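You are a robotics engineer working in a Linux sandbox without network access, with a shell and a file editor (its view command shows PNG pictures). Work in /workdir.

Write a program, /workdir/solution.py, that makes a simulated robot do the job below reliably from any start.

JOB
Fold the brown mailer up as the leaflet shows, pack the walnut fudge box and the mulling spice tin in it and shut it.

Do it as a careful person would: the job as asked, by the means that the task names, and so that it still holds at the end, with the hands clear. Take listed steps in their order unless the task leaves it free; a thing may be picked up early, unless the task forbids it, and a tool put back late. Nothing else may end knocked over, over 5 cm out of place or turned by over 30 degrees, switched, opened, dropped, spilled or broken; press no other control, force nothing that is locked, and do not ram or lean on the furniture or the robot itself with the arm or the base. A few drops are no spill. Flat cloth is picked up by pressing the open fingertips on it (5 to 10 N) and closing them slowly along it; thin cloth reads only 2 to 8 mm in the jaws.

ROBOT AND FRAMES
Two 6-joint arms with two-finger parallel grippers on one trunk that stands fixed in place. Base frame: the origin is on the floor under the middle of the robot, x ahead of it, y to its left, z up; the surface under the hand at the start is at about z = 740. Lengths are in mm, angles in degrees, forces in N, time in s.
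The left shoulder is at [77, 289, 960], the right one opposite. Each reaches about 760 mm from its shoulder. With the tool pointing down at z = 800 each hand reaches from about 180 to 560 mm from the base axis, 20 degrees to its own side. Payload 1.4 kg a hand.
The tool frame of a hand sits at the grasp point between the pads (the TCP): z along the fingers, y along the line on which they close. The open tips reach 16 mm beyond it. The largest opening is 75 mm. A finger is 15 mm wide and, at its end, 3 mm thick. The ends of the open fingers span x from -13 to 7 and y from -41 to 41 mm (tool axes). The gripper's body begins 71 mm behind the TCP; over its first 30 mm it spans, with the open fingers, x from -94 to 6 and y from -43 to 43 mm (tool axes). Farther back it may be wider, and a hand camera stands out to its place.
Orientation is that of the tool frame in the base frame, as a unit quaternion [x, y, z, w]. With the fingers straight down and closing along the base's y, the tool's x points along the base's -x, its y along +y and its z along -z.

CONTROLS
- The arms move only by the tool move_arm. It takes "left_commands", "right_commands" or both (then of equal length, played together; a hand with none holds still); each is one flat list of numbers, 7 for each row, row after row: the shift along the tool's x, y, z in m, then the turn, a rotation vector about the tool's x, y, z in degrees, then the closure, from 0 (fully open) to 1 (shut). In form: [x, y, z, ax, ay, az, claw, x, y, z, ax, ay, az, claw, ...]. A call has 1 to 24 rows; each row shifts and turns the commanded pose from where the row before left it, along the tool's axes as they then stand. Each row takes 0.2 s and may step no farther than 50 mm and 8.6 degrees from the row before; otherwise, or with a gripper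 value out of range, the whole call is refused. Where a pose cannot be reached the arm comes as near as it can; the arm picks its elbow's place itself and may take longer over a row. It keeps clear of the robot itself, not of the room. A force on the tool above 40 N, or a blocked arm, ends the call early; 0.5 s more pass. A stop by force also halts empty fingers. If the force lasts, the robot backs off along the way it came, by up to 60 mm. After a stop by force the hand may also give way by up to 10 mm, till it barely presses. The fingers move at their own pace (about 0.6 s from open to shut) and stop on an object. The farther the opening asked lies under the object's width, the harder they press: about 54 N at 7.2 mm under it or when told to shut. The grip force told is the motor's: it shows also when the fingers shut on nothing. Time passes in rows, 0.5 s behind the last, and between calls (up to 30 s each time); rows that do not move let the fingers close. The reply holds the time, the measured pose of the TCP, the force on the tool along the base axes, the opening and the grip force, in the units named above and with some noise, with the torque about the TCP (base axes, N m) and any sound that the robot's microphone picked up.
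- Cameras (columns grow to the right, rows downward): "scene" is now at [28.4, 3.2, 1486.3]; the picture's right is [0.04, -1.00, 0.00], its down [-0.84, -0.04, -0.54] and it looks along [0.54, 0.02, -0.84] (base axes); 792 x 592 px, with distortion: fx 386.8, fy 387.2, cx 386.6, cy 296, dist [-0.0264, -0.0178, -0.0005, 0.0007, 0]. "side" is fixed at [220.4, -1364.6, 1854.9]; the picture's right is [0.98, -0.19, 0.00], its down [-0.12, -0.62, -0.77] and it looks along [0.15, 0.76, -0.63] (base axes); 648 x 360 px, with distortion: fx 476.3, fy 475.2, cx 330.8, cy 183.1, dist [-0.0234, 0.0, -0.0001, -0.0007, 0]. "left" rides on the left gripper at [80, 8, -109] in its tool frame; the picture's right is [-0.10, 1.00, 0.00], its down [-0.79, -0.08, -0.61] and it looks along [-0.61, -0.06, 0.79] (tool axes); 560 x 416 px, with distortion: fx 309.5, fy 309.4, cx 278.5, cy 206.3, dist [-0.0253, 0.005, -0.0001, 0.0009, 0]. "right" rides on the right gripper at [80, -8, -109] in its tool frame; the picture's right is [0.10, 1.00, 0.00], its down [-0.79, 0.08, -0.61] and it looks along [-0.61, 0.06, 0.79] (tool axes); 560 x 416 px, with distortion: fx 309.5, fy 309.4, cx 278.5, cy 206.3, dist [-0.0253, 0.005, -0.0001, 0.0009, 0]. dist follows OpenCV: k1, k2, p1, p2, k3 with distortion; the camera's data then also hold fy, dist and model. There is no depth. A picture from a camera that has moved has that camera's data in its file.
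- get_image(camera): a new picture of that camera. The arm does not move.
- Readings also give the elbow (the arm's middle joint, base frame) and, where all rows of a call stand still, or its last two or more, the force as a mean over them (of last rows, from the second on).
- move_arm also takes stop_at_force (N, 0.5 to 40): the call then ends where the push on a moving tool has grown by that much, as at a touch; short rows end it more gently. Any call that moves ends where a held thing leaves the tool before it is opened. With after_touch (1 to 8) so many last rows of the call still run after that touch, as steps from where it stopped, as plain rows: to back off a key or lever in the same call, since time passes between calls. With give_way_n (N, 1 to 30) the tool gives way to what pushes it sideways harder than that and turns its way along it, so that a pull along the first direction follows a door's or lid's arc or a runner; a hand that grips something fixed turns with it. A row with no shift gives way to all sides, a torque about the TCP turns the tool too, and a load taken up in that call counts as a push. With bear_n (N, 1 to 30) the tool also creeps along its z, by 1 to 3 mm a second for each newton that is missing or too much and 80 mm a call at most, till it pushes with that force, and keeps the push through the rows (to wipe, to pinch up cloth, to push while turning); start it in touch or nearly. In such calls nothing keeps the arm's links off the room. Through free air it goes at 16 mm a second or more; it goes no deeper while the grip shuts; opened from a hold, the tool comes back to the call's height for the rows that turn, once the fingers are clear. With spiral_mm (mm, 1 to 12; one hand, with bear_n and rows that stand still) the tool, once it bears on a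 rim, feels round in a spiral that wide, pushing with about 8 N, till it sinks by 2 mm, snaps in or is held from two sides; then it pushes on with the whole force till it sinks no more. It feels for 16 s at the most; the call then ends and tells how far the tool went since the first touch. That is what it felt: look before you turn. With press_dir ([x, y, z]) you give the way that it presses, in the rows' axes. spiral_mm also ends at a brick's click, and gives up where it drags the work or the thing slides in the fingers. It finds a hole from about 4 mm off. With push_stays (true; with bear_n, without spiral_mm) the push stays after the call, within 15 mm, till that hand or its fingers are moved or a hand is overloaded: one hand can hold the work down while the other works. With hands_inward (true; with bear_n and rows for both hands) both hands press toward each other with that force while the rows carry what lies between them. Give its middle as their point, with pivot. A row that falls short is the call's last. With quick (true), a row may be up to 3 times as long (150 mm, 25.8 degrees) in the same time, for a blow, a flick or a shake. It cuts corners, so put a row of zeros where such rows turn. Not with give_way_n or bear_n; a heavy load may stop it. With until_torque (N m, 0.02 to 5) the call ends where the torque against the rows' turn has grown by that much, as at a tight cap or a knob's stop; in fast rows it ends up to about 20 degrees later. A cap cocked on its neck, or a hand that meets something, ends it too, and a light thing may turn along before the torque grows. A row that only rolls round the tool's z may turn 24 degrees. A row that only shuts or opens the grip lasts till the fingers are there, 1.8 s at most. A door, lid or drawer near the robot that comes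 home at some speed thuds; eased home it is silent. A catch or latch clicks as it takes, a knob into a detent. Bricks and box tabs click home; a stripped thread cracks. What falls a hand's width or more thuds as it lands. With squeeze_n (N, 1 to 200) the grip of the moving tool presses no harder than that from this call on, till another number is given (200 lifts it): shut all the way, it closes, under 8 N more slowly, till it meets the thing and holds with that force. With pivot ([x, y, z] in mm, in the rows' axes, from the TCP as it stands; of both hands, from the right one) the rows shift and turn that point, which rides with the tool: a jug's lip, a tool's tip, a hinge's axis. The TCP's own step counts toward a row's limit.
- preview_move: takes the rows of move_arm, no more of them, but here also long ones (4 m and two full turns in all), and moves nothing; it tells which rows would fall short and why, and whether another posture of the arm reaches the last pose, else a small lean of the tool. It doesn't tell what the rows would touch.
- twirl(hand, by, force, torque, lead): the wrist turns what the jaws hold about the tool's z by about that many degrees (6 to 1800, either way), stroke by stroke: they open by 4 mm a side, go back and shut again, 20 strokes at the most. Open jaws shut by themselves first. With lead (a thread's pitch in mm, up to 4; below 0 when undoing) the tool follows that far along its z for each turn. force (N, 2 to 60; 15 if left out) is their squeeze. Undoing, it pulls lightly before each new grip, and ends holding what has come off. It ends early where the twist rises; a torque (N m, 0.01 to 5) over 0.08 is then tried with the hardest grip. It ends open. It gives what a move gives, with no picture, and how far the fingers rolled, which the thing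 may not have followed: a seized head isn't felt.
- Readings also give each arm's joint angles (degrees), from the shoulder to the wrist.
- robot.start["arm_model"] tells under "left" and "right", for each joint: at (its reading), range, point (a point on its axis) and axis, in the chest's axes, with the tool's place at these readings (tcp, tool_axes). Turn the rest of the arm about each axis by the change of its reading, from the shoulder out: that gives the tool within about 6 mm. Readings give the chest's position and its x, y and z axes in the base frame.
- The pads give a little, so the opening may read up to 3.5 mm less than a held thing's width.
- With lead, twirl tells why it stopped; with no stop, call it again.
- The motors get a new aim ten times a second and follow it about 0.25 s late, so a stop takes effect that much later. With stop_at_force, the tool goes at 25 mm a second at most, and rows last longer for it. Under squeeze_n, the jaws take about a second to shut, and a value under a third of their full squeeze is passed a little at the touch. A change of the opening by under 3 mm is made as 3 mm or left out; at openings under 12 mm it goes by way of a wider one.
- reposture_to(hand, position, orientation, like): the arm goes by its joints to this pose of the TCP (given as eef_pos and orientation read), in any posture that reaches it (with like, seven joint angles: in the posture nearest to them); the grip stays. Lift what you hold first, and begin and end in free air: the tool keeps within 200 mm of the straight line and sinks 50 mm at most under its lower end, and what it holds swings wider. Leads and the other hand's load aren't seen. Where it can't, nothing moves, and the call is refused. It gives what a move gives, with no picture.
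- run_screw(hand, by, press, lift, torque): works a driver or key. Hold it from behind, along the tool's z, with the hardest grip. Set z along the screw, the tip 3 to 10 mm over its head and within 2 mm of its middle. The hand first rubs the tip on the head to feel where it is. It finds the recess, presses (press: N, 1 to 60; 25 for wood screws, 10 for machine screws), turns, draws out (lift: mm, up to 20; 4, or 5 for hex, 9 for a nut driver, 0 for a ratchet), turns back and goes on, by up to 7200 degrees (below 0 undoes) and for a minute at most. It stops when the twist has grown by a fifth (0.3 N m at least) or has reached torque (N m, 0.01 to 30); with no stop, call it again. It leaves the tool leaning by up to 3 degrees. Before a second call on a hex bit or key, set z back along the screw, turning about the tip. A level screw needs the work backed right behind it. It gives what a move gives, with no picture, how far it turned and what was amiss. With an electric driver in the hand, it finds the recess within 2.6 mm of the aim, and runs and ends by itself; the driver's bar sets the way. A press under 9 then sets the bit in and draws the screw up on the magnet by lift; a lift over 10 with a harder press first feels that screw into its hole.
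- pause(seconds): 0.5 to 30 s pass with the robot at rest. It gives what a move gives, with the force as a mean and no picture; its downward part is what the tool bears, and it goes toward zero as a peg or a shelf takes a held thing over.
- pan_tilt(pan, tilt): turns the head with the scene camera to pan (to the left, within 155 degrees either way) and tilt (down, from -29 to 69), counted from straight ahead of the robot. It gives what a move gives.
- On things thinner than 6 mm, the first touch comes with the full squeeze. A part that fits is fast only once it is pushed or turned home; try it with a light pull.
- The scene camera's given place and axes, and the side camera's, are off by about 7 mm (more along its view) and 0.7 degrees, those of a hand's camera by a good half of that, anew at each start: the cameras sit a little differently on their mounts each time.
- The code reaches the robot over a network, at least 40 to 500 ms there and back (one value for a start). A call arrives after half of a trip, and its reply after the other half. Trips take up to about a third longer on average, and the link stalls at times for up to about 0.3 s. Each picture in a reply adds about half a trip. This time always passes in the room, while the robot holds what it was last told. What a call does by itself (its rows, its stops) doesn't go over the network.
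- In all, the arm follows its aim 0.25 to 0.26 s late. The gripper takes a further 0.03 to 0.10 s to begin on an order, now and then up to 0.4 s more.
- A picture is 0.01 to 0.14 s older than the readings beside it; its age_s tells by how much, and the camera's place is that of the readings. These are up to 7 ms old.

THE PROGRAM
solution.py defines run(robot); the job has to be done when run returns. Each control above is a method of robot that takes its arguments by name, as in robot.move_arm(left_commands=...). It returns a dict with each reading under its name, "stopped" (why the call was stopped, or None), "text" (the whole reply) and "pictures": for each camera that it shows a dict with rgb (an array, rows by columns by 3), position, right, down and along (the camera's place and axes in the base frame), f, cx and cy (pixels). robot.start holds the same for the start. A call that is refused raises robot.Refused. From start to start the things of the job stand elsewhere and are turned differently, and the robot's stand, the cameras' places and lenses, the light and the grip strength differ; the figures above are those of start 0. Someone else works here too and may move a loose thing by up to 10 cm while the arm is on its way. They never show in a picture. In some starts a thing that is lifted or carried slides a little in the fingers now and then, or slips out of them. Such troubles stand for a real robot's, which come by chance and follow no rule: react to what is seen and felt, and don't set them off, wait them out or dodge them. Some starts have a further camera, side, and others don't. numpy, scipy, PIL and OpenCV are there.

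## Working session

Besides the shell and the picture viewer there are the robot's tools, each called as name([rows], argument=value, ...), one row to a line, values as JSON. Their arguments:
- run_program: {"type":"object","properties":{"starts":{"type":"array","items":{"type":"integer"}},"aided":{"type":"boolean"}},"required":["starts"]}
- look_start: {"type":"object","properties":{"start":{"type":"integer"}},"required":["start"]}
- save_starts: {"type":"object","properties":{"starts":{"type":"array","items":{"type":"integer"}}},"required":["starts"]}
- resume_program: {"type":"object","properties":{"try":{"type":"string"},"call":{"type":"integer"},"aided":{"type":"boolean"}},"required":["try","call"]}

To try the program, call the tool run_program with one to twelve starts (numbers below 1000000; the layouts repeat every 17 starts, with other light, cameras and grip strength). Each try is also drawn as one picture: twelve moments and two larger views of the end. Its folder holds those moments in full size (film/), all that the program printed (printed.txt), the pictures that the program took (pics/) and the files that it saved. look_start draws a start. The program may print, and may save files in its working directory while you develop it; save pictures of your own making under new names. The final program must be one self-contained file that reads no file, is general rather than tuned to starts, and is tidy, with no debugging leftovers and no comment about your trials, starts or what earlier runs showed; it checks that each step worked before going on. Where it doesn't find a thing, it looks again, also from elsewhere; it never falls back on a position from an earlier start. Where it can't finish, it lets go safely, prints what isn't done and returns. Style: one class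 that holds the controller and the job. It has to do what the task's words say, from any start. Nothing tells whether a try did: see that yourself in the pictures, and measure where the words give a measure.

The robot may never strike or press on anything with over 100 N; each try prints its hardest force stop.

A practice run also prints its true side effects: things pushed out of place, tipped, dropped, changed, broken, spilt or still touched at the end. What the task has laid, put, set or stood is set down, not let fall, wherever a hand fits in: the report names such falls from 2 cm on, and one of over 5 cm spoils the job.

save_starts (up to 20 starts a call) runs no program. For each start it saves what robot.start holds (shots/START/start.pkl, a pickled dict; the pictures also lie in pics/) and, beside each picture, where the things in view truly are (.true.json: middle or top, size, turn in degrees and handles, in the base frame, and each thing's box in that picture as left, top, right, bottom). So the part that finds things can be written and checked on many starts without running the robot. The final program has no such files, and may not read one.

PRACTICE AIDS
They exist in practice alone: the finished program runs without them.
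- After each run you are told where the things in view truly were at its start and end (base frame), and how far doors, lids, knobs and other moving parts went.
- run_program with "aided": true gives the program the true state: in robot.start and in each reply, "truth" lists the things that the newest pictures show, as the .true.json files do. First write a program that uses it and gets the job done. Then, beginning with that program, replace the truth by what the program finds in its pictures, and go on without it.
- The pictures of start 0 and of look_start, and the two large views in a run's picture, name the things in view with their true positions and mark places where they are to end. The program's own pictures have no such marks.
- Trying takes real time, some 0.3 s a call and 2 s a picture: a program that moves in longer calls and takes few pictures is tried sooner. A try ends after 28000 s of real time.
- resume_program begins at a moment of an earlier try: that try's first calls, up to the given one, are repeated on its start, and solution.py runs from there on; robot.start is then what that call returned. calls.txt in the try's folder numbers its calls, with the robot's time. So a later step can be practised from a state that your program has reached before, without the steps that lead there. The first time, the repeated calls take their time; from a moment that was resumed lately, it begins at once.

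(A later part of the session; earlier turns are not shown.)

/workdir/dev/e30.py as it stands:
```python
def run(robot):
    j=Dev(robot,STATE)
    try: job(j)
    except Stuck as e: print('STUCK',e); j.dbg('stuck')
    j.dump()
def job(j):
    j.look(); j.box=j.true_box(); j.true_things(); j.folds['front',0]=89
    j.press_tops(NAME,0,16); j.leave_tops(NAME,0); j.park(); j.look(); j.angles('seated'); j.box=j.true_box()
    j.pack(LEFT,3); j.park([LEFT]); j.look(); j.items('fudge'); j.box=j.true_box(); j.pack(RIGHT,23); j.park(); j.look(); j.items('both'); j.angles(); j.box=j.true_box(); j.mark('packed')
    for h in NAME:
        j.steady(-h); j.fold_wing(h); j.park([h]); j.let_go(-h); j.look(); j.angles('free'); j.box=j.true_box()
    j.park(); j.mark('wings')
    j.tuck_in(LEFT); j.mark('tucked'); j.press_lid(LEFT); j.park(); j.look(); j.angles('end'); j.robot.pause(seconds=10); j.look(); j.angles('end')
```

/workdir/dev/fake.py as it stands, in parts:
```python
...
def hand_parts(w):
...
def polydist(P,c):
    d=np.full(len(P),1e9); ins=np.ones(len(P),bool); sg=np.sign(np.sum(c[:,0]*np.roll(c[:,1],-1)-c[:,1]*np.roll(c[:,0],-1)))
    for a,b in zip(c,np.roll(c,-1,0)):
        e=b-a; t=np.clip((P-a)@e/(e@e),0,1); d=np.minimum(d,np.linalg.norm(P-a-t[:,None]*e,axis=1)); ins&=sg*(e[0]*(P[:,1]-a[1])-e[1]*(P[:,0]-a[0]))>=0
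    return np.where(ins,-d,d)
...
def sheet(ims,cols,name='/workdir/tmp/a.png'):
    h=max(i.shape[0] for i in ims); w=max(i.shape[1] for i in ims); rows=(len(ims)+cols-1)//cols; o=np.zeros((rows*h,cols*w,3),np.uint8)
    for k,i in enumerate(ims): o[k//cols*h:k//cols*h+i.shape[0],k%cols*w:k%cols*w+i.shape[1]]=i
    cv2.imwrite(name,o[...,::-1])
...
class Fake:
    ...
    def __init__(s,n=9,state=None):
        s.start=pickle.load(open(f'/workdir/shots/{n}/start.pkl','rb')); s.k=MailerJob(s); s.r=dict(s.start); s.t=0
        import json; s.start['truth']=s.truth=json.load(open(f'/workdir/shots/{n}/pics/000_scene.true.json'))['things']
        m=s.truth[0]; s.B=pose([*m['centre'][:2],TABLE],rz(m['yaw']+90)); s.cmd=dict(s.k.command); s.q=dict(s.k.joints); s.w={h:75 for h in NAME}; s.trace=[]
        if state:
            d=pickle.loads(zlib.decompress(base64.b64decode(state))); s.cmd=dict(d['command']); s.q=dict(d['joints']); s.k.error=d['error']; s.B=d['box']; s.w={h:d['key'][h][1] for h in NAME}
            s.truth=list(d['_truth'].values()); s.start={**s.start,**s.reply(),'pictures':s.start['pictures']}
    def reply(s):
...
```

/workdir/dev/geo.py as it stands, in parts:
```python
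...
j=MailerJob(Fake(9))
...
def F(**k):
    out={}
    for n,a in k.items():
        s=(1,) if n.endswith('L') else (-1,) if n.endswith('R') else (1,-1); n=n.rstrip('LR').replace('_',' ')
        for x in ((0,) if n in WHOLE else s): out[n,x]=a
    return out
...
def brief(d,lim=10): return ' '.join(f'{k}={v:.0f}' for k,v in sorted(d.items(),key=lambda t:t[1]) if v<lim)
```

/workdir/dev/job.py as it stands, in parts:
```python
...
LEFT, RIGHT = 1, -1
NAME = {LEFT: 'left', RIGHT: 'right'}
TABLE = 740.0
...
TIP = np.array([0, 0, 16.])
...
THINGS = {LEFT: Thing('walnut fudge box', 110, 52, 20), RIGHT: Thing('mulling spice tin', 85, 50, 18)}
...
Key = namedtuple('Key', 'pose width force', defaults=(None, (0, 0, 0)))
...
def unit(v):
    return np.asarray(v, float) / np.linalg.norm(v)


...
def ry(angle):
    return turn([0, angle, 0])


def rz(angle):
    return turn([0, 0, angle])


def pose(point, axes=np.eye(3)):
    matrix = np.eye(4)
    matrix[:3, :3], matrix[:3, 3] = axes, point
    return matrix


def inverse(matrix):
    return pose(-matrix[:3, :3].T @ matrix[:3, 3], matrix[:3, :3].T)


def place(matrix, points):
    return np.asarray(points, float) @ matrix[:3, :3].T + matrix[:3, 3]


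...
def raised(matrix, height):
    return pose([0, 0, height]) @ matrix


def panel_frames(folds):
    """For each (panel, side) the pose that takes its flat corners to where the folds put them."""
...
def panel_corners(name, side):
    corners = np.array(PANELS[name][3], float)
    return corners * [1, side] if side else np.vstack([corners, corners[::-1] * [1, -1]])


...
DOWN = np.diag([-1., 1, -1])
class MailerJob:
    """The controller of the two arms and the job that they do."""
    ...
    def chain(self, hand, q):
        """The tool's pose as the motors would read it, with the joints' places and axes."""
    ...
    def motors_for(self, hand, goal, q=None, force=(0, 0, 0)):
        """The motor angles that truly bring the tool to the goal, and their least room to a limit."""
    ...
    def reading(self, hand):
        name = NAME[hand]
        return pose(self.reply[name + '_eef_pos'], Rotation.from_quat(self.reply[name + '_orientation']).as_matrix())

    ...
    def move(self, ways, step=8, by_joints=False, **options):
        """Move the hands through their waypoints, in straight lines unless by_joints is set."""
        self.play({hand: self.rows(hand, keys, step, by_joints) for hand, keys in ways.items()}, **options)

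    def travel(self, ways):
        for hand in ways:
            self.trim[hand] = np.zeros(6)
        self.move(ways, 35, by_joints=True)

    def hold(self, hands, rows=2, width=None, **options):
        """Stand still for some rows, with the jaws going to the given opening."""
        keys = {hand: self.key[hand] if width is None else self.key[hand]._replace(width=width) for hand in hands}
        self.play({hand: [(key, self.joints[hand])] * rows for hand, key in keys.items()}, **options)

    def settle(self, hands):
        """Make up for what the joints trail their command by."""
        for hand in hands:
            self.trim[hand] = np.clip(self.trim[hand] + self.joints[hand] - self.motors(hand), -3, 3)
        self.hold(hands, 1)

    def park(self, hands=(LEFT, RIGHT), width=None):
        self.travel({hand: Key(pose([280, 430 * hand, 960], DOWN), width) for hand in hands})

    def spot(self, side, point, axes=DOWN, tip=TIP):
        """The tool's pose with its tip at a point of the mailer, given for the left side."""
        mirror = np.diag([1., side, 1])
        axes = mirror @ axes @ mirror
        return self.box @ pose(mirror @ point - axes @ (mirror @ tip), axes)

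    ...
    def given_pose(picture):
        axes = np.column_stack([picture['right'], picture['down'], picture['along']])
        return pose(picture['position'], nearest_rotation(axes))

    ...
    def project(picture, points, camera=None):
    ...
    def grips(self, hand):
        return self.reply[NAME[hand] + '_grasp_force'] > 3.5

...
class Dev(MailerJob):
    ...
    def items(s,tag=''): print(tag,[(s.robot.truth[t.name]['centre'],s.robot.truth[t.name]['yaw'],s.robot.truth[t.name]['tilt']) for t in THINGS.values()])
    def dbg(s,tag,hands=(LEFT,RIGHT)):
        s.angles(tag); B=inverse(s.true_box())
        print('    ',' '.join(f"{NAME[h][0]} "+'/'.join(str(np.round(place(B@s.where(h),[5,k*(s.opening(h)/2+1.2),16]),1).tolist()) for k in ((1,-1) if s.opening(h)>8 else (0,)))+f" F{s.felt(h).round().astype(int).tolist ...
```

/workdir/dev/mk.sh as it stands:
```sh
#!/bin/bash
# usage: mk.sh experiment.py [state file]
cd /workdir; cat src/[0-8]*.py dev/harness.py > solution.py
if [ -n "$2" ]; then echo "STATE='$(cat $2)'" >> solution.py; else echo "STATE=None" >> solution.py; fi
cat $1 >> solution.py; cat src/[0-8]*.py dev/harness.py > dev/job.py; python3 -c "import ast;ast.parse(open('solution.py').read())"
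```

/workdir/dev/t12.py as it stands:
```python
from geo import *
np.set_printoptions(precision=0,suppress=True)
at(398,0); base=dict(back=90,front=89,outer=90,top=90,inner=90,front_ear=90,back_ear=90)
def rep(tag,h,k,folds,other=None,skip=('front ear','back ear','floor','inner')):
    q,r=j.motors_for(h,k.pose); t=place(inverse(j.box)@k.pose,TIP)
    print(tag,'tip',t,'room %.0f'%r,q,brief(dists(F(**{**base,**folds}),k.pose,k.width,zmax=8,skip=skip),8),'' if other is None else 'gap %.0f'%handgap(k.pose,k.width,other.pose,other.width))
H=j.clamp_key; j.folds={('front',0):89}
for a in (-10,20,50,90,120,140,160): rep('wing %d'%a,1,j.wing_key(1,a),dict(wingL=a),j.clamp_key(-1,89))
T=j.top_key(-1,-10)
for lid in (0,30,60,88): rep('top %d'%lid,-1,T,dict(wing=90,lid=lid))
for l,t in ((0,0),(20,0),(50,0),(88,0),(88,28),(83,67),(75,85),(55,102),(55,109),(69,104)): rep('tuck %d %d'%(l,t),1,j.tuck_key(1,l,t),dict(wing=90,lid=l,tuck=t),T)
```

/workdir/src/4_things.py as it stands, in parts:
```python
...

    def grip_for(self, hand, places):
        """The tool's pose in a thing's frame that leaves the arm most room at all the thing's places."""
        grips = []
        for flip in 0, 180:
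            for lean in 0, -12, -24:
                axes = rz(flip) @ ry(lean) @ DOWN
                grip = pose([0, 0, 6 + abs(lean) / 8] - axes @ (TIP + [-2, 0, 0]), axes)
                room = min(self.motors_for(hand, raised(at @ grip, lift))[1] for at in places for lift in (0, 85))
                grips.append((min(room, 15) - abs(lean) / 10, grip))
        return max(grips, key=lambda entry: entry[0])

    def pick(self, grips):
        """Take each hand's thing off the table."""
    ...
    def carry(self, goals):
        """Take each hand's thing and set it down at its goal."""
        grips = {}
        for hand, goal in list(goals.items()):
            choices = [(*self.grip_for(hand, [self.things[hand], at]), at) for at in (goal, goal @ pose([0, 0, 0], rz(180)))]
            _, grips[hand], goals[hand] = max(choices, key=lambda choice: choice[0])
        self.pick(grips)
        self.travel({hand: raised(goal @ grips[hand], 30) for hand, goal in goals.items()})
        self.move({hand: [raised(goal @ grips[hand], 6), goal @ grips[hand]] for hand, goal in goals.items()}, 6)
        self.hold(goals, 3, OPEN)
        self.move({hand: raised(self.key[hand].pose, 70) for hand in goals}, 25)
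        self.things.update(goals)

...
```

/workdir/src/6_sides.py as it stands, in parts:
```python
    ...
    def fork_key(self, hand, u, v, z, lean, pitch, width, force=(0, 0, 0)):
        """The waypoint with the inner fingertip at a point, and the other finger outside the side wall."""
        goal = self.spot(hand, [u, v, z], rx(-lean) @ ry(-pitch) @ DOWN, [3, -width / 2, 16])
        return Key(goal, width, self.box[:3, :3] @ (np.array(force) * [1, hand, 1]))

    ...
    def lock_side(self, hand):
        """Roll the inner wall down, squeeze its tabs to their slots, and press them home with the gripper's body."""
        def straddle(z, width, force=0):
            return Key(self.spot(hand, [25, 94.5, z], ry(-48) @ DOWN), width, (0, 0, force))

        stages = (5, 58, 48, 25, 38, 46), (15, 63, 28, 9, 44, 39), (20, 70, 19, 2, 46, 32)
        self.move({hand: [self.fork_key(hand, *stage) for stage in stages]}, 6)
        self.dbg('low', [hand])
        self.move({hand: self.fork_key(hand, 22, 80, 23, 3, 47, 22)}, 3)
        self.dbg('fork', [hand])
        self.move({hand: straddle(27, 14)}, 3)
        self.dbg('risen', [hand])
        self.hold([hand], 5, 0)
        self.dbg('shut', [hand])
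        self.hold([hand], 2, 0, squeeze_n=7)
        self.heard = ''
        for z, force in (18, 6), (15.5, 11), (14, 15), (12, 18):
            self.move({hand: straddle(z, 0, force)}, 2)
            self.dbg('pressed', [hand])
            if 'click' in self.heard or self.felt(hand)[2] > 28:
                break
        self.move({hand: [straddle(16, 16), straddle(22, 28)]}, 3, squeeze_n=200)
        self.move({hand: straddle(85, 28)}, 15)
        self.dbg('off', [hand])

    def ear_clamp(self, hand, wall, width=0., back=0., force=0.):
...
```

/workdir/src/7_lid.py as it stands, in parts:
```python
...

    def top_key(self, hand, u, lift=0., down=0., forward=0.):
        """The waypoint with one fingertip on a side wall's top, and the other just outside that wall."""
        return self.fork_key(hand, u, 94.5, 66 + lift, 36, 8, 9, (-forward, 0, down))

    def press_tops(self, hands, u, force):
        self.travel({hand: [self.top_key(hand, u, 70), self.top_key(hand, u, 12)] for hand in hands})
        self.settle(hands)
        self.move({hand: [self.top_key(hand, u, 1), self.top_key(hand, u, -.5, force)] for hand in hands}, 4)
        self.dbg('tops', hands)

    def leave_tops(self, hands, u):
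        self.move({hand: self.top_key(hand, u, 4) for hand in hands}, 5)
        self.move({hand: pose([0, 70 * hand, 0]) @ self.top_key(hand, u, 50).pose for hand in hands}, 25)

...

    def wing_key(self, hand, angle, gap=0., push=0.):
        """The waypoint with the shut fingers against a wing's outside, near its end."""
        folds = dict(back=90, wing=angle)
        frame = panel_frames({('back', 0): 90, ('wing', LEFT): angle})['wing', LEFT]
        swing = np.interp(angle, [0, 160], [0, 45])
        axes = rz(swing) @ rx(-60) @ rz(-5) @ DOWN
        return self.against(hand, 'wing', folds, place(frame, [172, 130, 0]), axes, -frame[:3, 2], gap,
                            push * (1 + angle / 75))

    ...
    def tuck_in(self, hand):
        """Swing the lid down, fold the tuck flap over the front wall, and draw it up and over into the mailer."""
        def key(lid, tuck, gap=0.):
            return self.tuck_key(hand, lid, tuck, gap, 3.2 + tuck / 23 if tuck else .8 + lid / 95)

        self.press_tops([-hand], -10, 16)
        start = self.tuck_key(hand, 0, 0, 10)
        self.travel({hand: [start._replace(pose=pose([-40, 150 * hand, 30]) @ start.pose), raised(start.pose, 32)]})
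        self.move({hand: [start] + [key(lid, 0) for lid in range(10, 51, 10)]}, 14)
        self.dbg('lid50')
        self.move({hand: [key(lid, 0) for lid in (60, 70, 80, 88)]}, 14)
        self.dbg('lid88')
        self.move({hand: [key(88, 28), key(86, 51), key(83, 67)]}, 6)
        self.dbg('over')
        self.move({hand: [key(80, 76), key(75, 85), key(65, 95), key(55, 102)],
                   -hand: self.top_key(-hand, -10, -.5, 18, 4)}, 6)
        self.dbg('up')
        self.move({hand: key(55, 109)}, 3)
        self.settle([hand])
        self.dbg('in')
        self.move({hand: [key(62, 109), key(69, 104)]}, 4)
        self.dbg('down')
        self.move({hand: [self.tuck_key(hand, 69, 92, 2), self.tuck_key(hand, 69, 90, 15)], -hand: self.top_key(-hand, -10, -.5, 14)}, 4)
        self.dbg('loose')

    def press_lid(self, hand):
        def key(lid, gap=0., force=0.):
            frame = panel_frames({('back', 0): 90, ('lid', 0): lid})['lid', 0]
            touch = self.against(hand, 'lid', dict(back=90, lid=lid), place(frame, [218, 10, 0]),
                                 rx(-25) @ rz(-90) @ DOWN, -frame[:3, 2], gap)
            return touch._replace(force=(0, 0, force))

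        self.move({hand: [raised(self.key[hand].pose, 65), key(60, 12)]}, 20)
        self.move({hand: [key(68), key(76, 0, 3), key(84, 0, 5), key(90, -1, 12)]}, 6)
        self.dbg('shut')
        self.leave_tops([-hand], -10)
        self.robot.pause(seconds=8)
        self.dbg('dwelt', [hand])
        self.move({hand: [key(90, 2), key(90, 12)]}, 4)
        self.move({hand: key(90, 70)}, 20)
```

resume_program(try="054_start4", call=239, aided=true)

```text
start 4: the program ran to its end; ended at 612 s after 33 calls; force stops 0; side effects: gift spice is still touched; gift box lid is still touched; gift box flap is still touched; picture: runs/055_start4/film.png
truly, at the start (base frame, mm): brown mailer middle [272.0, -24.0, 741.0], turned -107.0 degrees; walnut fudge box middle [328.0, 281.0, 750.0], turned -102.0 degrees; brown mailer inside top [276.0, -25.0, 743.0], turned -107.0 degrees; mulling spice tin middle [344.0, -349.0, 749.0], turned -73.0 degrees; brown mailer left outer wall middle [309.0, 101.0, 741.0], turned to -0.0 degrees (shut 90.0, open 0.0); brown mailer left wall top middle [319.0, 134.0, 741.0], turned to 0.0 degrees (shut 90.0, open 0.0); brown mailer left inner wall middle [329.0, 167.0, 741.0], turned to 0.0 degrees (shut 90.0, open 0.0); brown mailer left back ear middle [392.0, 67.0, 741.0], turned to 0.0 degrees (shut 90.0, open 0.0); brown mailer left front ear middle [221.0, 118.0, 741.0], turned to -0.0 degrees (shut 90.0, open 0.0); brown mailer back wall middle [359.0, -49.0, 741.0], turned to -0.0 degrees (shut 90.0, open 0.0); brown mailer front wall middle [186.0, 2.0, 741.0], turned to 0.0 degrees (shut 90.0, open 0.0); brown mailer right back ear middle [324.0, -165.0, 741.0], turned to 0.0 degrees (shut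 90.0, open 0.0); brown mailer right outer wall middle [236.0, -148.0, 741.0], turned to -0.0 degrees (shut 90.0, open 0.0); brown mailer left lid wing middle [477.0, 31.0, 741.0], turned to 0.0 degrees (shut 90.0, open 0.0); brown mailer right wall top middle [226.0, -182.0, 741.0], turned to 0.0 degrees (shut 90.0, open 0.0); brown mailer right inner wall middle [216.0, -215.0, 741.0], turned to 0.0 degrees (shut 90.0, open 0.0)
truly, at the end (base frame, mm): brown mailer middle [422.0, 0.0, 742.0], turned -82.0 degrees; walnut fudge box middle [416.0, -2.0, 753.0], turned -87.0 degrees; brown mailer inside top [426.0, 0.0, 743.0], turned -82.0 degrees; mulling spice tin middle [444.0, 22.0, 798.0], turned 95.0 degrees; brown mailer back wall middle [481.0, 8.0, 773.0], turned to 89.0 degrees (shut 90.0, open 0.0); brown mailer lid middle [487.0, 9.0, 862.0], turned to -4.3 degrees (shut 90.0, open 0.0); brown mailer left wall top middle [409.0, 94.0, 805.0], turned to 87.0 degrees (shut 90.0, open 0.0); brown mailer left inner wall middle [409.0, 90.0, 774.0], turned to 92.3 degrees (shut 90.0, open 0.0); brown mailer left back ear middle [442.0, 99.0, 772.0], turned to 89.5 degrees (shut 90.0, open 0.0); brown mailer front wall middle [364.0, -9.0, 773.0], turned to 89.2 degrees (shut 90.0, open 0.0); brown mailer left outer wall middle [408.0, 97.0, 773.0], turned to 89.6 degrees (shut 90.0, open 0.0); brown mailer left front ear middle [376.0, 89.0, 772.0], turned to 89.5 degrees (shut 90.0, open 0.0); brown mailer right wall top middle [436.0, -95.0, 805.0], turned to 80.3 degrees (shut 90.0, open 0.0); brown mailer right inner wall middle [436.0, -91.0, 775.0], turned to 98.9 degrees (shut 90.0, open 0.0); brown mailer left lid wing middle [476.0, 118.0, 862.0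], turned to -10.0 degrees (shut 90.0, open 0.0); brown mailer right back ear middle [469.0, -90.0, 772.0], turned to 89.5 degrees (shut 90.0, open 0.0)
truly, parts that move: brown mailer left outer wall turns from 90 (shut) to 0 (open) degrees: -0 at the start, -1.4 to 90.4 on the way, 89.6 at the end; brown mailer left wall top turns from 90 (shut) to 0 (open) degrees: 0 at the start, 0 to 98.7 on the way, 87 at the end; brown mailer left inner wall turns from 90 (shut) to 0 (open) degrees: 0 at the start, 0 to 108.4 on the way, 92.3 at the end; brown mailer left back ear turns from 90 (shut) to 0 (open) degrees: 0 at the start, -3.2 to 155.4 on the way, 89.5 at the end; brown mailer left front ear turns from 90 (shut) to 0 (open) degrees: -0 at the start, -14.5 to 156.6 on the way, 89.5 at the end; brown mailer back wall turns from 90 (shut) to 0 (open) degrees: -0 at the start, -0 to 130.8 on the way, 89 at the end; brown mailer front wall turns from 90 (shut) to 0 (open) degrees: 0 at the start, 0 to 142.1 on the way, 89.2 at the end; brown mailer right back ear turns from 90 (shut) to 0 (open) degrees: 0 at the start, -1.2 to 160.5 on the way, 89.5 at the end
243 tops (bw~[130, 130, 86, 86]) box [405.0, -1.0, 741.0] -90.0 0 lbe=90 lfe=90 liw=92 llw=-12 low=90 lwt=87 rbe=90 rfe=90 riw=99 rlw=-10 row=90 rwt=80
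     l [-18.1,101.8,59.1]/[-17.9,92.5,66.0] F[1,3,20] w9 g4 r [-21.3,-94.0,65.6]/[-21.6,-103.5,58.6] F[2,-7,20] w9 g4
247 seated (bw~[130, 86, 87]) box [407.0, 1.0, 741.0] -90.0 0 lfe=90 liw=92 llw=-10 low=90 lwt=87 rbe=90 rfe=90 riw=99 rlw=-10 row=90 rwt=80
258 set box [416.0, 1.0, 742.0] -85.0 0 bw=89 fw=89 lbe=90 lfe=90 liw=92 low=90 lwt=87 rbe=90 rfe=90 riw=99 row=90 rwt=80
     l [18.3,4.8,8.1]/[-34.4,9.6,8.2] F[0,0,-1] w51 g12
fudge [([406.0, 0.0, 753.0], -90.0, 0), ([365.0, -389.0, 749.0], 0.0, 0)]
  [271] the right forearm leant on something, up to 13 N
  [272] the right forearm leant on something, up to 20 N | stops so far: 1 | stopped in row 1 (right hand): the arm was blocked (forearm on something outside); the commanded pose is now the measured one
STUCK a move was cut short (stopped in row 1 (right hand): the arm was blocked (forearm on something outside); the commanded pose is now the measured one)
272 stuck box [422.0, 0.0, 742.0] -82.0 0 bw=89 fw=89 lbe=90 lfe=90 liw=92 llw=-10 low=90 lwt=87 lid=-4 rbe=90 riw=99 rwt=80
     l [-80.4,476.8,204.1]/[-89.4,414.5,204.0] F[0,0,1] w60 g0 r [-3.1,16.7,49.1]/[48.7,13.2,55.4] F[-1,-1,2] w50 g7
```

```bash
cd /workdir && cut -c1-190 runs/055_start4/printed.txt | head -48
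```

```text
243 tops (bw~[130, 130, 86, 86]) box [405.0, -1.0, 741.0] -90.0 0 lbe=90 lfe=90 liw=92 llw=-12 low=90 lwt=87 rbe=90 rfe=90 riw=99 rlw=-10 row=90 rwt=80
     l [-18.1,101.8,59.1]/[-17.9,92.5,66.0] F[1,3,20] w9 g4 r [-21.3,-94.0,65.6]/[-21.6,-103.5,58.6] F[2,-7,20] w9 g4
247 seated (bw~[130, 86, 87]) box [407.0, 1.0, 741.0] -90.0 0 lfe=90 liw=92 llw=-10 low=90 lwt=87 rbe=90 rfe=90 riw=99 rlw=-10 row=90 rwt=80
258 set box [416.0, 1.0, 742.0] -85.0 0 bw=89 fw=89 lbe=90 lfe=90 liw=92 low=90 lwt=87 rbe=90 rfe=90 riw=99 row=90 rwt=80
     l [18.3,4.8,8.1]/[-34.4,9.6,8.2] F[0,0,-1] w51 g12
fudge [([406.0, 0.0, 753.0], -90.0, 0), ([365.0, -389.0, 749.0], 0.0, 0)]
  [271] the right forearm leant on something, up to 13 N
  [272] the right forearm leant on something, up to 20 N | stops so far: 1 | stopped in row 1 (right hand): the arm was blocked (forearm on something outside); the commanded pose is now the 
STUCK a move was cut short (stopped in row 1 (right hand): the arm was blocked (forearm on something outside); the commanded pose is now the measured one)
272 stuck box [422.0, 0.0, 742.0] -82.0 0 bw=89 fw=89 lbe=90 lfe=90 liw=92 llw=-10 low=90 lwt=87 lid=-4 rbe=90 riw=99 rwt=80
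     l [-80.4,476.8,204.1]/[-89.4,414.5,204.0] F[0,0,1] w60 g0 r [-3.1,16.7,49.1]/[48.7,13.2,55.4] F[-1,-1,2] w50 g7
```

View /workdir/runs/055_start4/film.png

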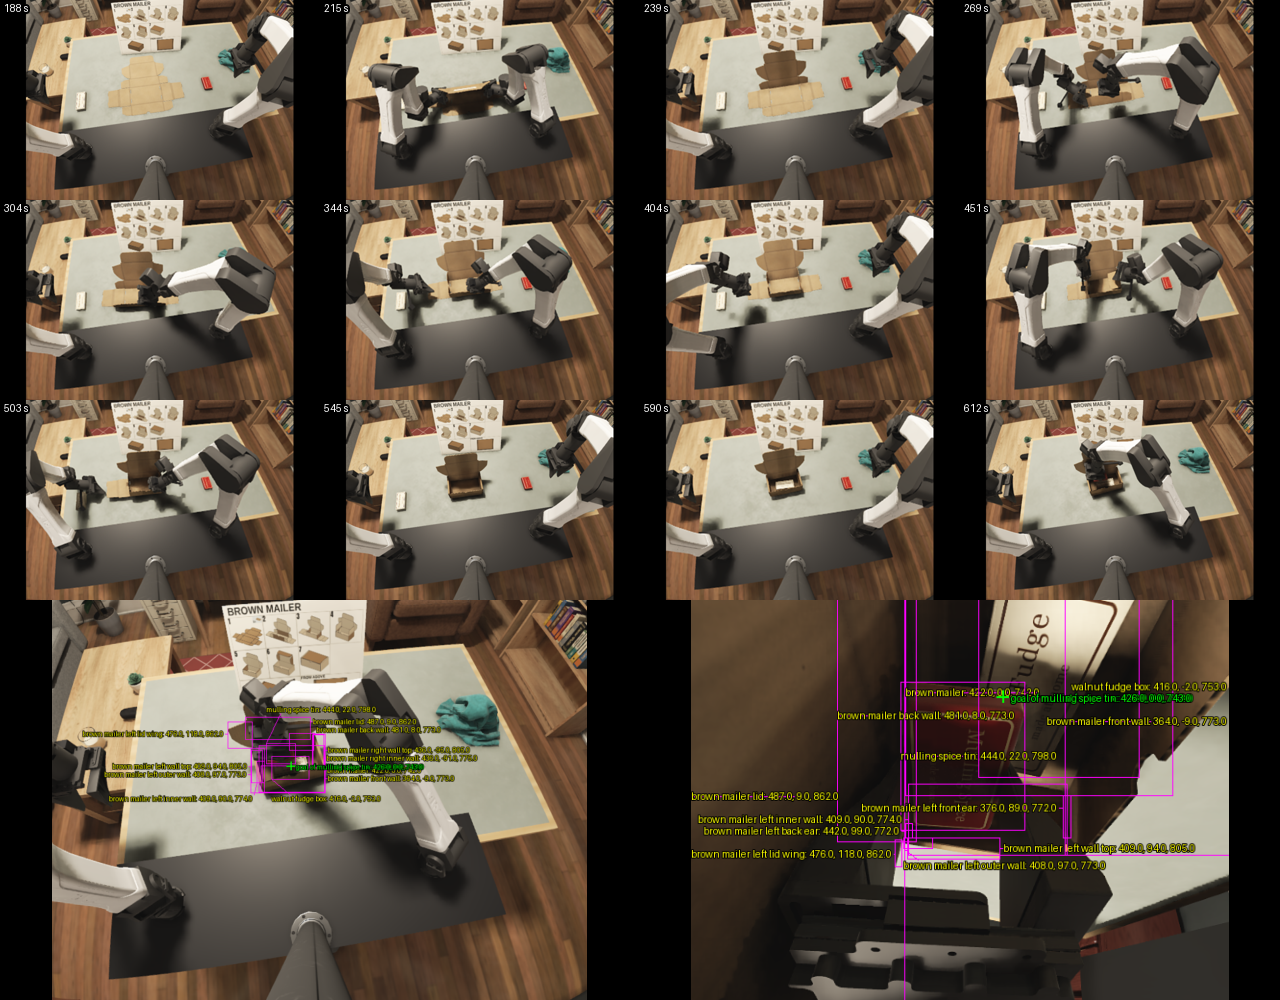

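```bash
cd /workdir && tail -36 runs/055_start4/calls.txt | cut -c1-170; ls runs/055_start4/film; python3 - <<'E'
import pickle
P=pickle.load(open('/workdir/runs/055_start4/pics.pkl','rb'))
for p in P: print(p['n'],p['truth']['brown mailer'])
E
```

```text
237 543.6 s move_arm
238 543.8 s get_image
239 545.0 s move_arm
240 545.2 s get_image
241 549.5 s move_arm
242 550.5 s move_arm
243 552.4 s move_arm
244 553.7 s move_arm
245 555.2 s move_arm
246 557.8 s move_arm
247 558.1 s get_image
248 560.4 s move_arm
249 562.2 s move_arm
250 563.1 s move_arm
251 564.7 s move_arm
252 567.7 s move_arm
253 569.0 s move_arm
254 574.6 s move_arm
255 576.2 s move_arm
256 578.6 s move_arm
257 579.5 s move_arm
258 580.9 s move_arm
259 582.5 s move_arm
260 586.3 s move_arm
261 590.1 s move_arm
262 590.3 s get_image
263 593.2 s move_arm
264 595.0 s move_arm
265 595.9 s move_arm
266 597.5 s move_arm
267 600.9 s move_arm
268 602.2 s move_arm
269 607.8 s move_arm
270 608.8 s move_arm
271 610.8 s move_arm
272 612.2 s move_arm
00_188s.png
01_215s.png
02_239s.png
03_269s.png
04_304s.png
05_344s.png
06_404s.png
07_451s.png
08_503s.png
09_545s.png
10_590s.png
11_612s.png
240 {'name': 'brown mailer', 'centre': [395.0, -1.0, 741.0], 'size': [196.0, 118.0, 3.0], 'yaw': -90.0, 'tilt': 0, 'foot_top_z': [740.0, 743.0]}
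247 {'name': 'brown mailer', 'centre': [407.0, 1.0, 741.0], 'size': [196.0, 118.0, 3.0], 'yaw': -90.0, 'tilt': 0, 'foot_top_z': [740.0, 743.0]}
262 {'name': 'brown mailer', 'centre': [413.0, 1.0, 741.0], 'size': [196.0, 118.0, 3.0], 'yaw': -85.0, 'tilt': 0, 'foot_top_z': [740.0, 743.0]}
```

```bash
cd /workdir
cat > dev/t13.py <<'E'
from fake import *
import glob
ims=[]
for n in range(17):
    f=Fake(n); j=MailerJob(f)
    if 'side' not in f.start['pictures']: continue
    p=dict(f.start['pictures']['side']); C=j.given_pose(p); 
    M=j.reading(RIGHT if C[1,3]<0 else LEFT); h=RIGHT if C[1,3]<0 else LEFT
    c=j.project(p,place(M,[-30,0,-150]),C); s=p['f']/np.linalg.norm(C[:3,3]-M[:3,3]); R=int(230*s); x0,y0=int(c[0]-R),int(c[1]-R)
    if x0<0 or y0<0: continue
    k=420/(2*R); im=cv2.resize(np.ascontiguousarray(p['rgb'][y0:y0+2*R,x0:x0+2*R]),None,fx=k,fy=k,interpolation=cv2.INTER_CUBIC); im=(255*(im/255.)**.55).astype(np.uint8)
    for nm,pt in hand_parts(75)[10:]:
        q=((j.project(p,place(M,pt),C)-[x0,y0]+.5)*k).astype(np.int32); cv2.polylines(im,[cv2.convexHull(q)],True,(255,0,0),1)
    _,P,A=j.chain(h,j.joints[h])
    for i in (3,4): 
        q=((j.project(p,np.array([P[i]-A[i]*70,P[i],P[i]+A[i]*70]),C)-[x0,y0]+.5)*k).astype(np.int32); cv2.polylines(im,[q],False,(0,255,0),1); cv2.circle(im,tuple(q[1]),3,(0,255,0))
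    cv2.putText(im,f'{n} {C[:3,3].round()}',(3,14),0,.45,(255,255,0)); ims.append(im)
    if len(ims)==1: print(place(inverse(M),P),A@M[:3,:3])
sheet(ims[:8],4)
E
cd dev && python3 t13.py
```

```text
[[ 246.2 -166.9   34.5]
 [ 229.  -156.8   -6.5]
 [ 174.2 -124.5 -262.7]
 [ -43.8    0.3 -240.3]
 [ -78.3   19.6 -166.3]
 [ -44.    -0.  -131. ]] [[ 0.   0.  -1. ]
 [ 0.5  0.9  0. ]
 [ 0.5  0.9  0. ]
 [ 0.5  0.9  0. ]
 [ 0.9 -0.5 -0. ]
 [-0.   0.   1. ]]
```

View /workdir/tmp/a.png

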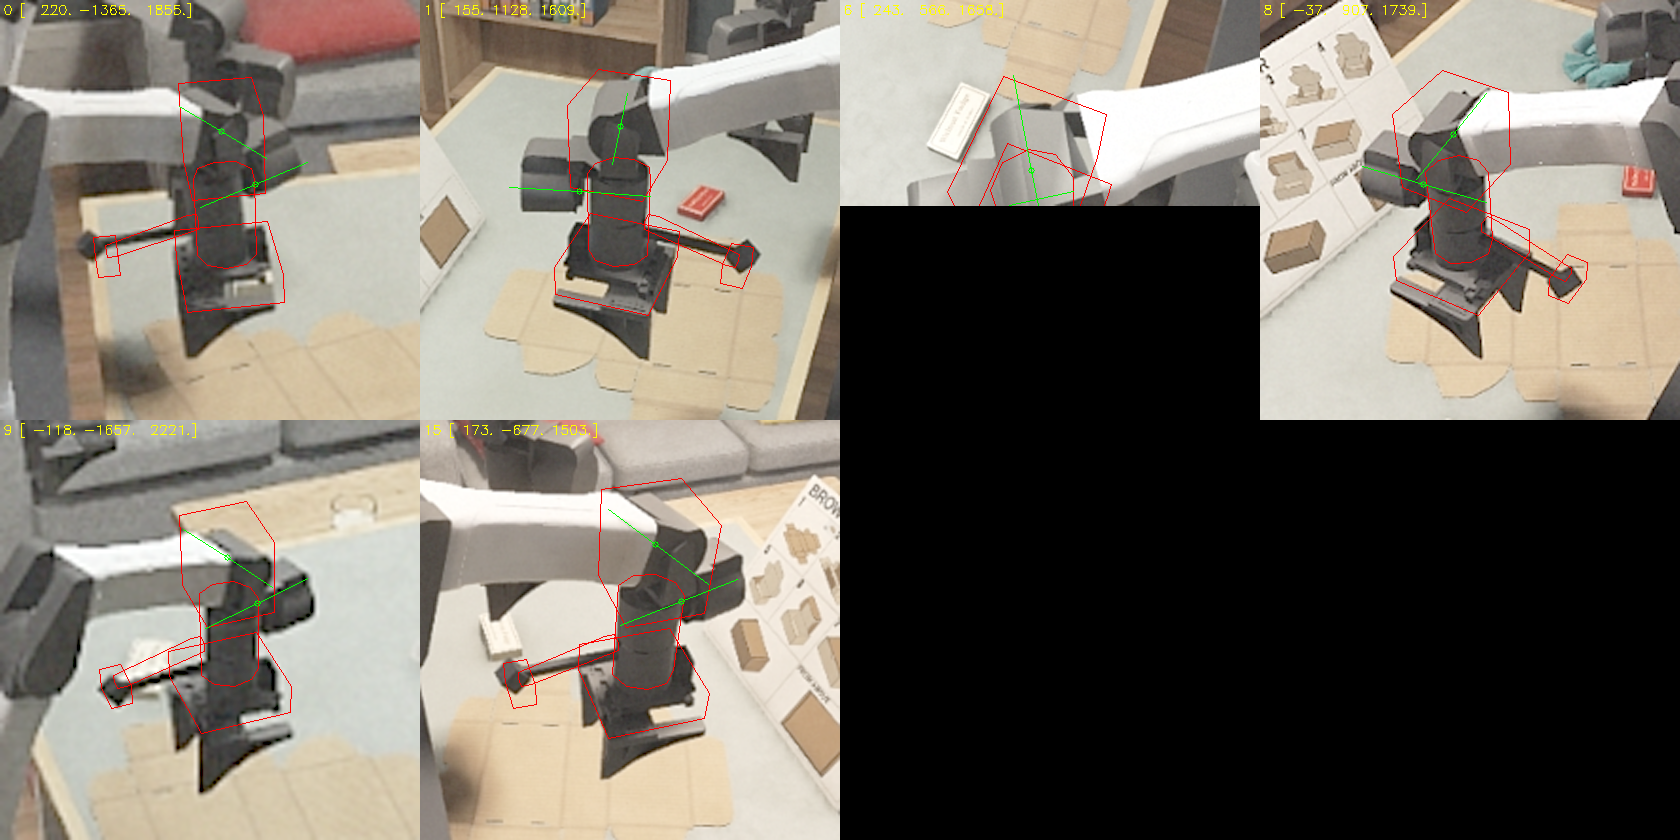

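```bash
cd /workdir && cat >> dev/geo.py <<'E'
def cyl(p,a,lo,hi,r):
    x=unit(np.cross(a,[.3,.5,.8])); y=np.cross(a,x); t=np.linspace(0,6.28,20)
    return np.vstack([p+a*s+k*r*(np.outer(np.cos(t),x)+np.outer(np.sin(t),y)) for s in np.linspace(lo,hi,int((hi-lo)/8)+2) for k in (1,.5)])
def arm_cloud(h,M):
    q,_=j.motors_for(h,M); _,P,A=j.chain(h,q); d=P[3]-P[2]
    return np.vstack([cyl(P[4],-A[4],0,60,33),cyl(P[3],A[3],-35,35,33),cyl(P[2],unit(d),0,np.linalg.norm(d),32)])
def arm_dists(folds,h,M):
    W=arm_cloud(h,M); out={'table':W[:,2].min()-TABLE}
    for k,Fr in panel_frames(folds).items():
        Q=place(inverse(j.box@Fr),W); hh=np.abs(Q[:,2]-1.5)-1.5; d=polydist(Q[:,:2],panel_corners(*k)); m=d<0
        sg=Q[m,2]-1.5
        out['A'+k[0]+' LR'[k[1]].strip()]=-min(sg.max(),-sg.min()) if m.any() and sg.max()>0>sg.min() and np.abs(sg).min()<4 else np.hypot(np.maximum(d,0),np.maximum(hh,0)).min()
    return out
E
python3 - <<'E'
s=open('/workdir/src/7_lid.py').read()
a=s.index("    def press_tops"); b=s.index("    def wing_key")
s=s[:a]+'''    def hold_top(self, hand):
        self.travel({hand: [pose([0, 60 * hand, 0]) @ self.top_key(hand, 60).pose, self.top_key(hand, 12)]})
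        self.settle([hand])
        self.move({hand: [self.top_key(hand, 1), self.top_key(hand, -.5, 16)]}, 4)
        self.dbg('top', [hand])

    def leave_top(self, hand):
        self.move({hand: self.top_key(hand, 4)}, 5)
        self.move({hand: pose([0, 70 * hand, 0]) @ self.top_key(hand, 50).pose}, 25)

    def pack(self, hand, height):
        """Set the hand's thing down in the middle of the mailer, on whatever is that high there.

        Its front edge comes down first, because the wrist has to lean away from the upright lid."""
        half = THINGS[hand].width / 2
        tilted = self.box @ pose([7 - half, 0, height], ry(-13)) @ pose([half, 0, 0])
        _, grip, goal = max(((*self.grip_for(hand, [self.things[hand], at], flip), at) for at, flip in
                             ((tilted @ pose([0, 0, 0], rz(flip - 90 * hand)), flip) for flip in (0, 180))),
                            key=lambda entry: entry[0])
        self.pick({hand: grip})

        def key(back, aside, lift):
            return self.box @ pose([-back, aside * hand, lift]) @ inverse(self.box) @ goal @ grip

        self.travel({hand: [raised(self.key[hand].pose, 60), key(25, 170, 95 - height), key(15, 0, 85 - height)]})
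        self.move({hand: [key(5, 0, 35), key(1, 0, 10)]}, 12)
        self.settle([hand])
        self.move({hand: key(0, 0, -1)}, 4)
        self.dbg('set', [hand])
        self.hold([hand], 3, THINGS[hand].width + 9)
        self.dbg('open', [hand])
        self.move({hand: [key(3, 0, 20), key(14, 0, 80 - height), key(25, 150, 110 - height)]}, 18)

'''+s[b:]
s=s.replace("def top_key(self, hand, u, lift=0.","def top_key(self, hand, lift=0.").replace("self.fork_key(hand, u, 94.5, 66 + lift, 36, 8, 9,","self.fork_key(hand, -10, 94.5, 66 + lift, 36, 8, 9,")
s=s.replace("self.press_tops([-hand], -10, 16)","self.hold_top(-hand)").replace("top_key(-hand, -10, ","top_key(-hand, ").replace("self.leave_tops([-hand], -10)","self.leave_top(-hand)")
open('/workdir/src/7_lid.py','w').write(s)
s=open('/workdir/src/4_things.py').read()
s=s.replace('''    def grip_for(self, hand, places):''','''    def grip_for(self, hand, places, flip):''').replace('''        for flip in 0, 180:
            for lean in 0, -12, -24:
                axes = rz(flip) @ ry(lean) @ DOWN
                grip = pose([0, 0, 6 + abs(lean) / 8] - axes @ (TIP + [-2, 0, 0]), axes)
                room = min(self.motors_for(hand, raised(at @ grip, lift))[1] for at in places for lift in (0, 85))
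                grips.append((min(room, 15) - abs(lean) / 10, grip))
''','''        for lean in 0, -12, -24:
            axes = rz(flip) @ ry(lean) @ DOWN
            grip = pose([0, 0, 6 + abs(lean) / 8] - axes @ (TIP + [-2, 0, 0]), axes)
            room = min(self.motors_for(hand, raised(at @ grip, lift))[1] for at in places for lift in (0, 85))
            grips.append((min(room, 15) - abs(lean) / 10, grip))
''').replace('''            choices = [(*self.grip_for(hand, [self.things[hand], at]), at) for at in (goal, goal @ pose([0, 0, 0], rz(180)))]
''','''            choices = [(*self.grip_for(hand, [self.things[hand], at], flip), at)
                       for at in (goal, goal @ pose([0, 0, 0], rz(180))) for flip in (0, 180)]
''')
open('/workdir/src/4_things.py','w').write(s)
s=open('/workdir/src/6_sides.py').read()
s=s.replace('''        self.move({hand: straddle(85, 28)}, 15)
        self.dbg('off', [hand])
''','''        self.seat_top(hand)

    def seat_top(self, hand):
        """Press the top of a locked side wall flat."""
        def key(z, width, force=0):
            return Key(self.spot(hand, [-15, 94, z], ry(-28) @ DOWN), width, (0, 0, force))

        self.move({hand: [key(76, 22), key(74, 4)]}, 12)
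        self.settle([hand])
        self.move({hand: [key(68, 4), key(65, 4, 22)]}, 3)
        self.dbg('seated', [hand])
        self.move({hand: [key(70, 4), key(95, 4)]}, 10)
        self.dbg('off', [hand])
''')
open('/workdir/src/6_sides.py','w').write(s)
s=open('/workdir/dev/e30.py').read()
s=s.replace("j.press_tops(NAME,0,16); j.leave_tops(NAME,0); j.park();","j.travel({RIGHT:j.spot(RIGHT,[-15,94,110],ry(-28)@DOWN)}); j.seat_top(RIGHT); j.park();")
open('/workdir/dev/e30.py','w').write(s)
s=open('/workdir/dev/t12.py').read()
s=s.replace("skip=skip),8),","skip=skip),8),brief(arm_dists(F(**{**base,**folds}),h,k.pose),25),").replace("j.top_key(-1,-10)","j.top_key(-1)")
s+='''
for h,ht,half in ((1,3,26),(-1,23,25)):
  for lean in (0,-12,-24):
    axes=ry(lean)@DOWN; g=j.box@pose([7-half,0,ht],ry(-13))@pose([half,0,0],rz(-90*h))@pose([0,0,6]-axes@TIP,axes)
    rep('pack %d %d'%(h,lean),h,Key(g,2*half+9),{})
rep('seat',1,Key(j.spot(1,[-15,94,66],ry(-28)@DOWN),4),{})
'''
open('/workdir/dev/t12.py','w').write(s)
E
dev/mk.sh dev/e30.py runs/054_start4/state_side2.txt; (cd dev && python3 t12.py | sed 's/room/r/' | cut -c1-150); timeout 300 python3 dev/fake.py 4 2>&1 | tail -2 | cut -c1-200
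```

```text
wing -10 tip [ 76. 128. 114.] r 28 [ 2. 51. 77. 48. 30. -1.] wingL=-1  gap 166
wing 20 tip [ 51. 130. 114.] r 29 [ 1. 41. 96. 30. 31.  9.] wingL=1  gap 157
wing 50 tip [ 30. 120. 114.] r 32 [  3.  32. 116.   6.  34.  26.] wingL=4  gap 138
wing 90 tip [ 16.  92. 114.] r 42 [  8.  24. 132. -21.  44.  48.] wingL=7  gap 106
wing 120 tip [ 20.  68. 114.] r 37 [ 14.  23. 138. -33.  54.  61.] wingL=7  gap 88
wing 140 tip [ 29.  56. 114.] r 36 [ 18.  23. 139. -37.  62.  67.] wingL=5  gap 82
wing 160 tip [ 41.  48. 114.] r 37 [ 20.  24. 138. -40.  69.  72.] wingL=3  gap 73
top 0 tip [ -7. -98.  64.] r 56 [ 15.  30. 116.  15.  58.  23.] topR=8  
top 30 tip [ -7. -98.  64.] r 56 [ 15.  30. 116.  15.  58.  23.] topR=8  
top 60 tip [ -7. -98.  64.] r 56 [ 15.  30. 116.  15.  58.  23.] topR=8  
top 88 tip [ -7. -98.  64.] r 56 [ 15.  30. 116.  15.  58.  23.] topR=8  
tuck 0 0 tip [ 70. -35. 214.] r 39 [ 28.  40.  63.  49.  46. -49.] tuck=0  gap 87
tuck 20 0 tip [ 13. -35. 206.] r 43 [ 34.  29.  79.  45.  54. -46.] tuck=1  gap 83
tuck 50 0 tip [-52. -35. 164.] r 49 [ 43.  23.  94.  39.  66. -41.] tuck=5  gap 73
tuck 88 0 tip [-90. -35.  74.] r 60 [ 52.  24. 115.  15.  77. -37.] tuck=7  gap 51
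tuck 88 28 tip [-88. -35.  57.] r 56 [ 55.  25. 119.   6.  84. -37.] tuck=8  gap 53
tuck 83 67 tip [-76. -35.  50.] r 53 [ 57.  26. 122.  -1.  93. -39.] tuck=6  gap 52
tuck 75 85 tip [-68. -35.  63.] r 55 [ 56.  25. 120.   2.  92. -40.] tuck=5  gap 50
tuck 55 102 tip [-52. -35. 100.] r 60 [ 54.  21. 115.  11.  91. -41.] tuck=5  gap 51
tuck 55 109 tip [-49. -35.  98.] r 61 [ 53.  22. 114.  11.  91. -42.] tuck=4  gap 48
tuck 69 104 tip [-56. -35.  71.] r 57 [ 54.  25. 118.   5.  91. -41.] tuck=3  gap 45
pack 1 0 tip [ 5.  0. 15.] r 49 [ 49.  51.  81.  39.  99. -42.] front=1 topR=4 outerR=6  
pack 1 -12 tip [ 5.  0. 15.] r 65 [ 45.  43.  96.  23.  90. -46.] front=-0  
pack 1 -24 tip [ 5.  0. 15.] r 68 [ 41.  38. 107.   9.  80. -49.] front=-3  
pack -1 0 tip [ 5.  0. 34.] r 46 [ 49.  49.  80.  42.  99. -42.]  Atuck=13 
pack -1 -12 tip [ 5.  0. 34.] r 62 [ 45.  41.  95.  26.  90. -46.]  Atuck=3 
pack -1 -24 tip [ 5.  0. 34.] r 69 [ 41.  36. 106.  12.  80. -49.]  Atuck=4 
seat tip [-15.  94.  66.] r 56 [ 37.  21. 119.  16. 106.  34.] topL=5 outerL=7  
332 end box [395.0, -1.0, 741.0] -90.0 0 bw=91 fw=89 lbe=90 lfe=90 liw=92 llw=-10 low=90 lwt=87 rbe=90 rfe=90 riw=99 rlw=-10 row=90 rwt=80
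334 end box [395.0, -1.0, 741.0] -90.0 0 bw=91 fw=89 lbe=90 lfe=90 liw=92 llw=-10 low=90 lwt=87 rbe=90 rfe=90 riw=99 rlw=-10 row=90 rwt=80
```

```bash
cd /workdir && sed -i 's/cyl(P\[4\],-A\[4\],0,60,33)/cyl(P[4],A[4]*np.sign((P[4]-P[5])@A[4]),0,60,33)/' dev/geo.py && cat >> dev/t12.py <<'E'
for tl,u in ((13,7),(13,10),(15,12),(17,14),(11,6)):
  for h,ht,half in ((1,3,26),(-1,23,25)):
    axes=ry(-4)@DOWN; g=j.box@pose([u-half,0,ht],ry(-tl))@pose([half,0,0],rz(-90*h))@pose([0,0,7]-axes@TIP,axes)
    rep('PK %d %d %d'%(tl,u,h),h,Key(g,2*half+7),{})
E
cd dev && python3 t12.py | sed 's/room/r/' | grep -E " A|PK" | cut -c1-150
```

```text
pack 1 0 tip [ 5.  0. 15.] r 49 [ 49.  51.  81.  39.  99. -42.] front=1 topR=4 outerR=6 Atuck=13 Alid=17 AwingR=19 
pack 1 -12 tip [ 5.  0. 15.] r 65 [ 45.  43.  96.  23.  90. -46.] front=-0 Atuck=3 Alid=22 
pack 1 -24 tip [ 5.  0. 15.] r 68 [ 41.  38. 107.   9.  80. -49.] front=-3 Atuck=2 
pack -1 0 tip [ 5.  0. 34.] r 46 [ 49.  49.  80.  42.  99. -42.]  Atuck=13 
pack -1 -12 tip [ 5.  0. 34.] r 62 [ 45.  41.  95.  26.  90. -46.]  Atuck=3 
pack -1 -24 tip [ 5.  0. 34.] r 69 [ 41.  36. 106.  12.  80. -49.]  Atuck=4 
PK 13 7 1 tip [ 5.  0. 16.] r 55 [ 48.  48.  86.  33.  96. -43.] front=1 Atuck=4 Alid=16 AwingR=22 
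PK 13 7 -1 tip [ 5.  0. 35.] r 51 [ 48.  46.  85.  37.  96. -43.]  Atuck=6 
PK 13 10 1 tip [ 8.  0. 16.] r 54 [ 47.  49.  86.  34.  96. -44.] front=3 Atuck=0 Alid=15 AwingR=20 
PK 13 10 -1 tip [ 8.  0. 35.] r 51 [ 47.  46.  85.  37.  96. -44.]  Atuck=5 
PK 15 12 1 tip [ 9.  0. 16.] r 57 [ 48.  48.  87.  31.  98. -43.] front=2 Atuck=6 Alid=19 AwingR=25 
PK 15 12 -1 tip [ 9.  0. 36.] r 54 [ 48.  46.  86.  34.  98. -43.]  Atuck=8 
PK 17 14 1 tip [11.  0. 17.] r 59 [ 48.  47.  89.  29.  99. -43.] front=2 Atuck=11 Alid=23 
PK 17 14 -1 tip [11.  0. 37.] r 56 [ 48.  45.  88.  32.  99. -43.]  Atuck=13 
PK 11 6 1 tip [ 4.  0. 15.] r 52 [ 47.  49.  84.  36.  95. -44.] front=3 Atuck=0 Alid=12 AwingR=17 
PK 11 6 -1 tip [ 4.  0. 35.] r 49 [ 47.  47.  83.  39.  95. -44.]  Atuck=2 
```

```bash
cd /workdir && sed -i 's/pose(\[7 - half, 0, height\], ry(-13))/pose([12 - half, 0, height], ry(-15))/; s/THINGS\[hand\].width + 9/THINGS[hand].width + 7/; s/key(25, 170, 95 - height), key(15, 0, 85 - height)/key(35, 170, 95 - height), key(25, 0, 85 - height)/; s/\[key(5, 0, 35), key(1, 0, 10)\]/[key(9, 0, 35), key(2, 0, 10)]/; s/\[key(3, 0, 20), key(14, 0, 80 - height), key(25, 150, 110 - height)\]/[key(5, 0, 20), key(20, 0, 80 - height), key(35, 150, 110 - height)]/' src/7_lid.py; sed -i 's/6 + abs(lean) \/ 8/7 + abs(lean) \/ 8/' src/4_things.py; dev/mk.sh dev/e30.py runs/054_start4/state_side2.txt;  timeout 300 python3 dev/fake.py 4 2>&1 | tail -1 | cut -c1-200
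```

```text
334 end box [395.0, -1.0, 741.0] -90.0 0 bw=91 fw=89 lbe=90 lfe=90 liw=92 llw=-10 low=90 lwt=87 rbe=90 rfe=90 riw=99 rlw=-10 row=90 rwt=80
```

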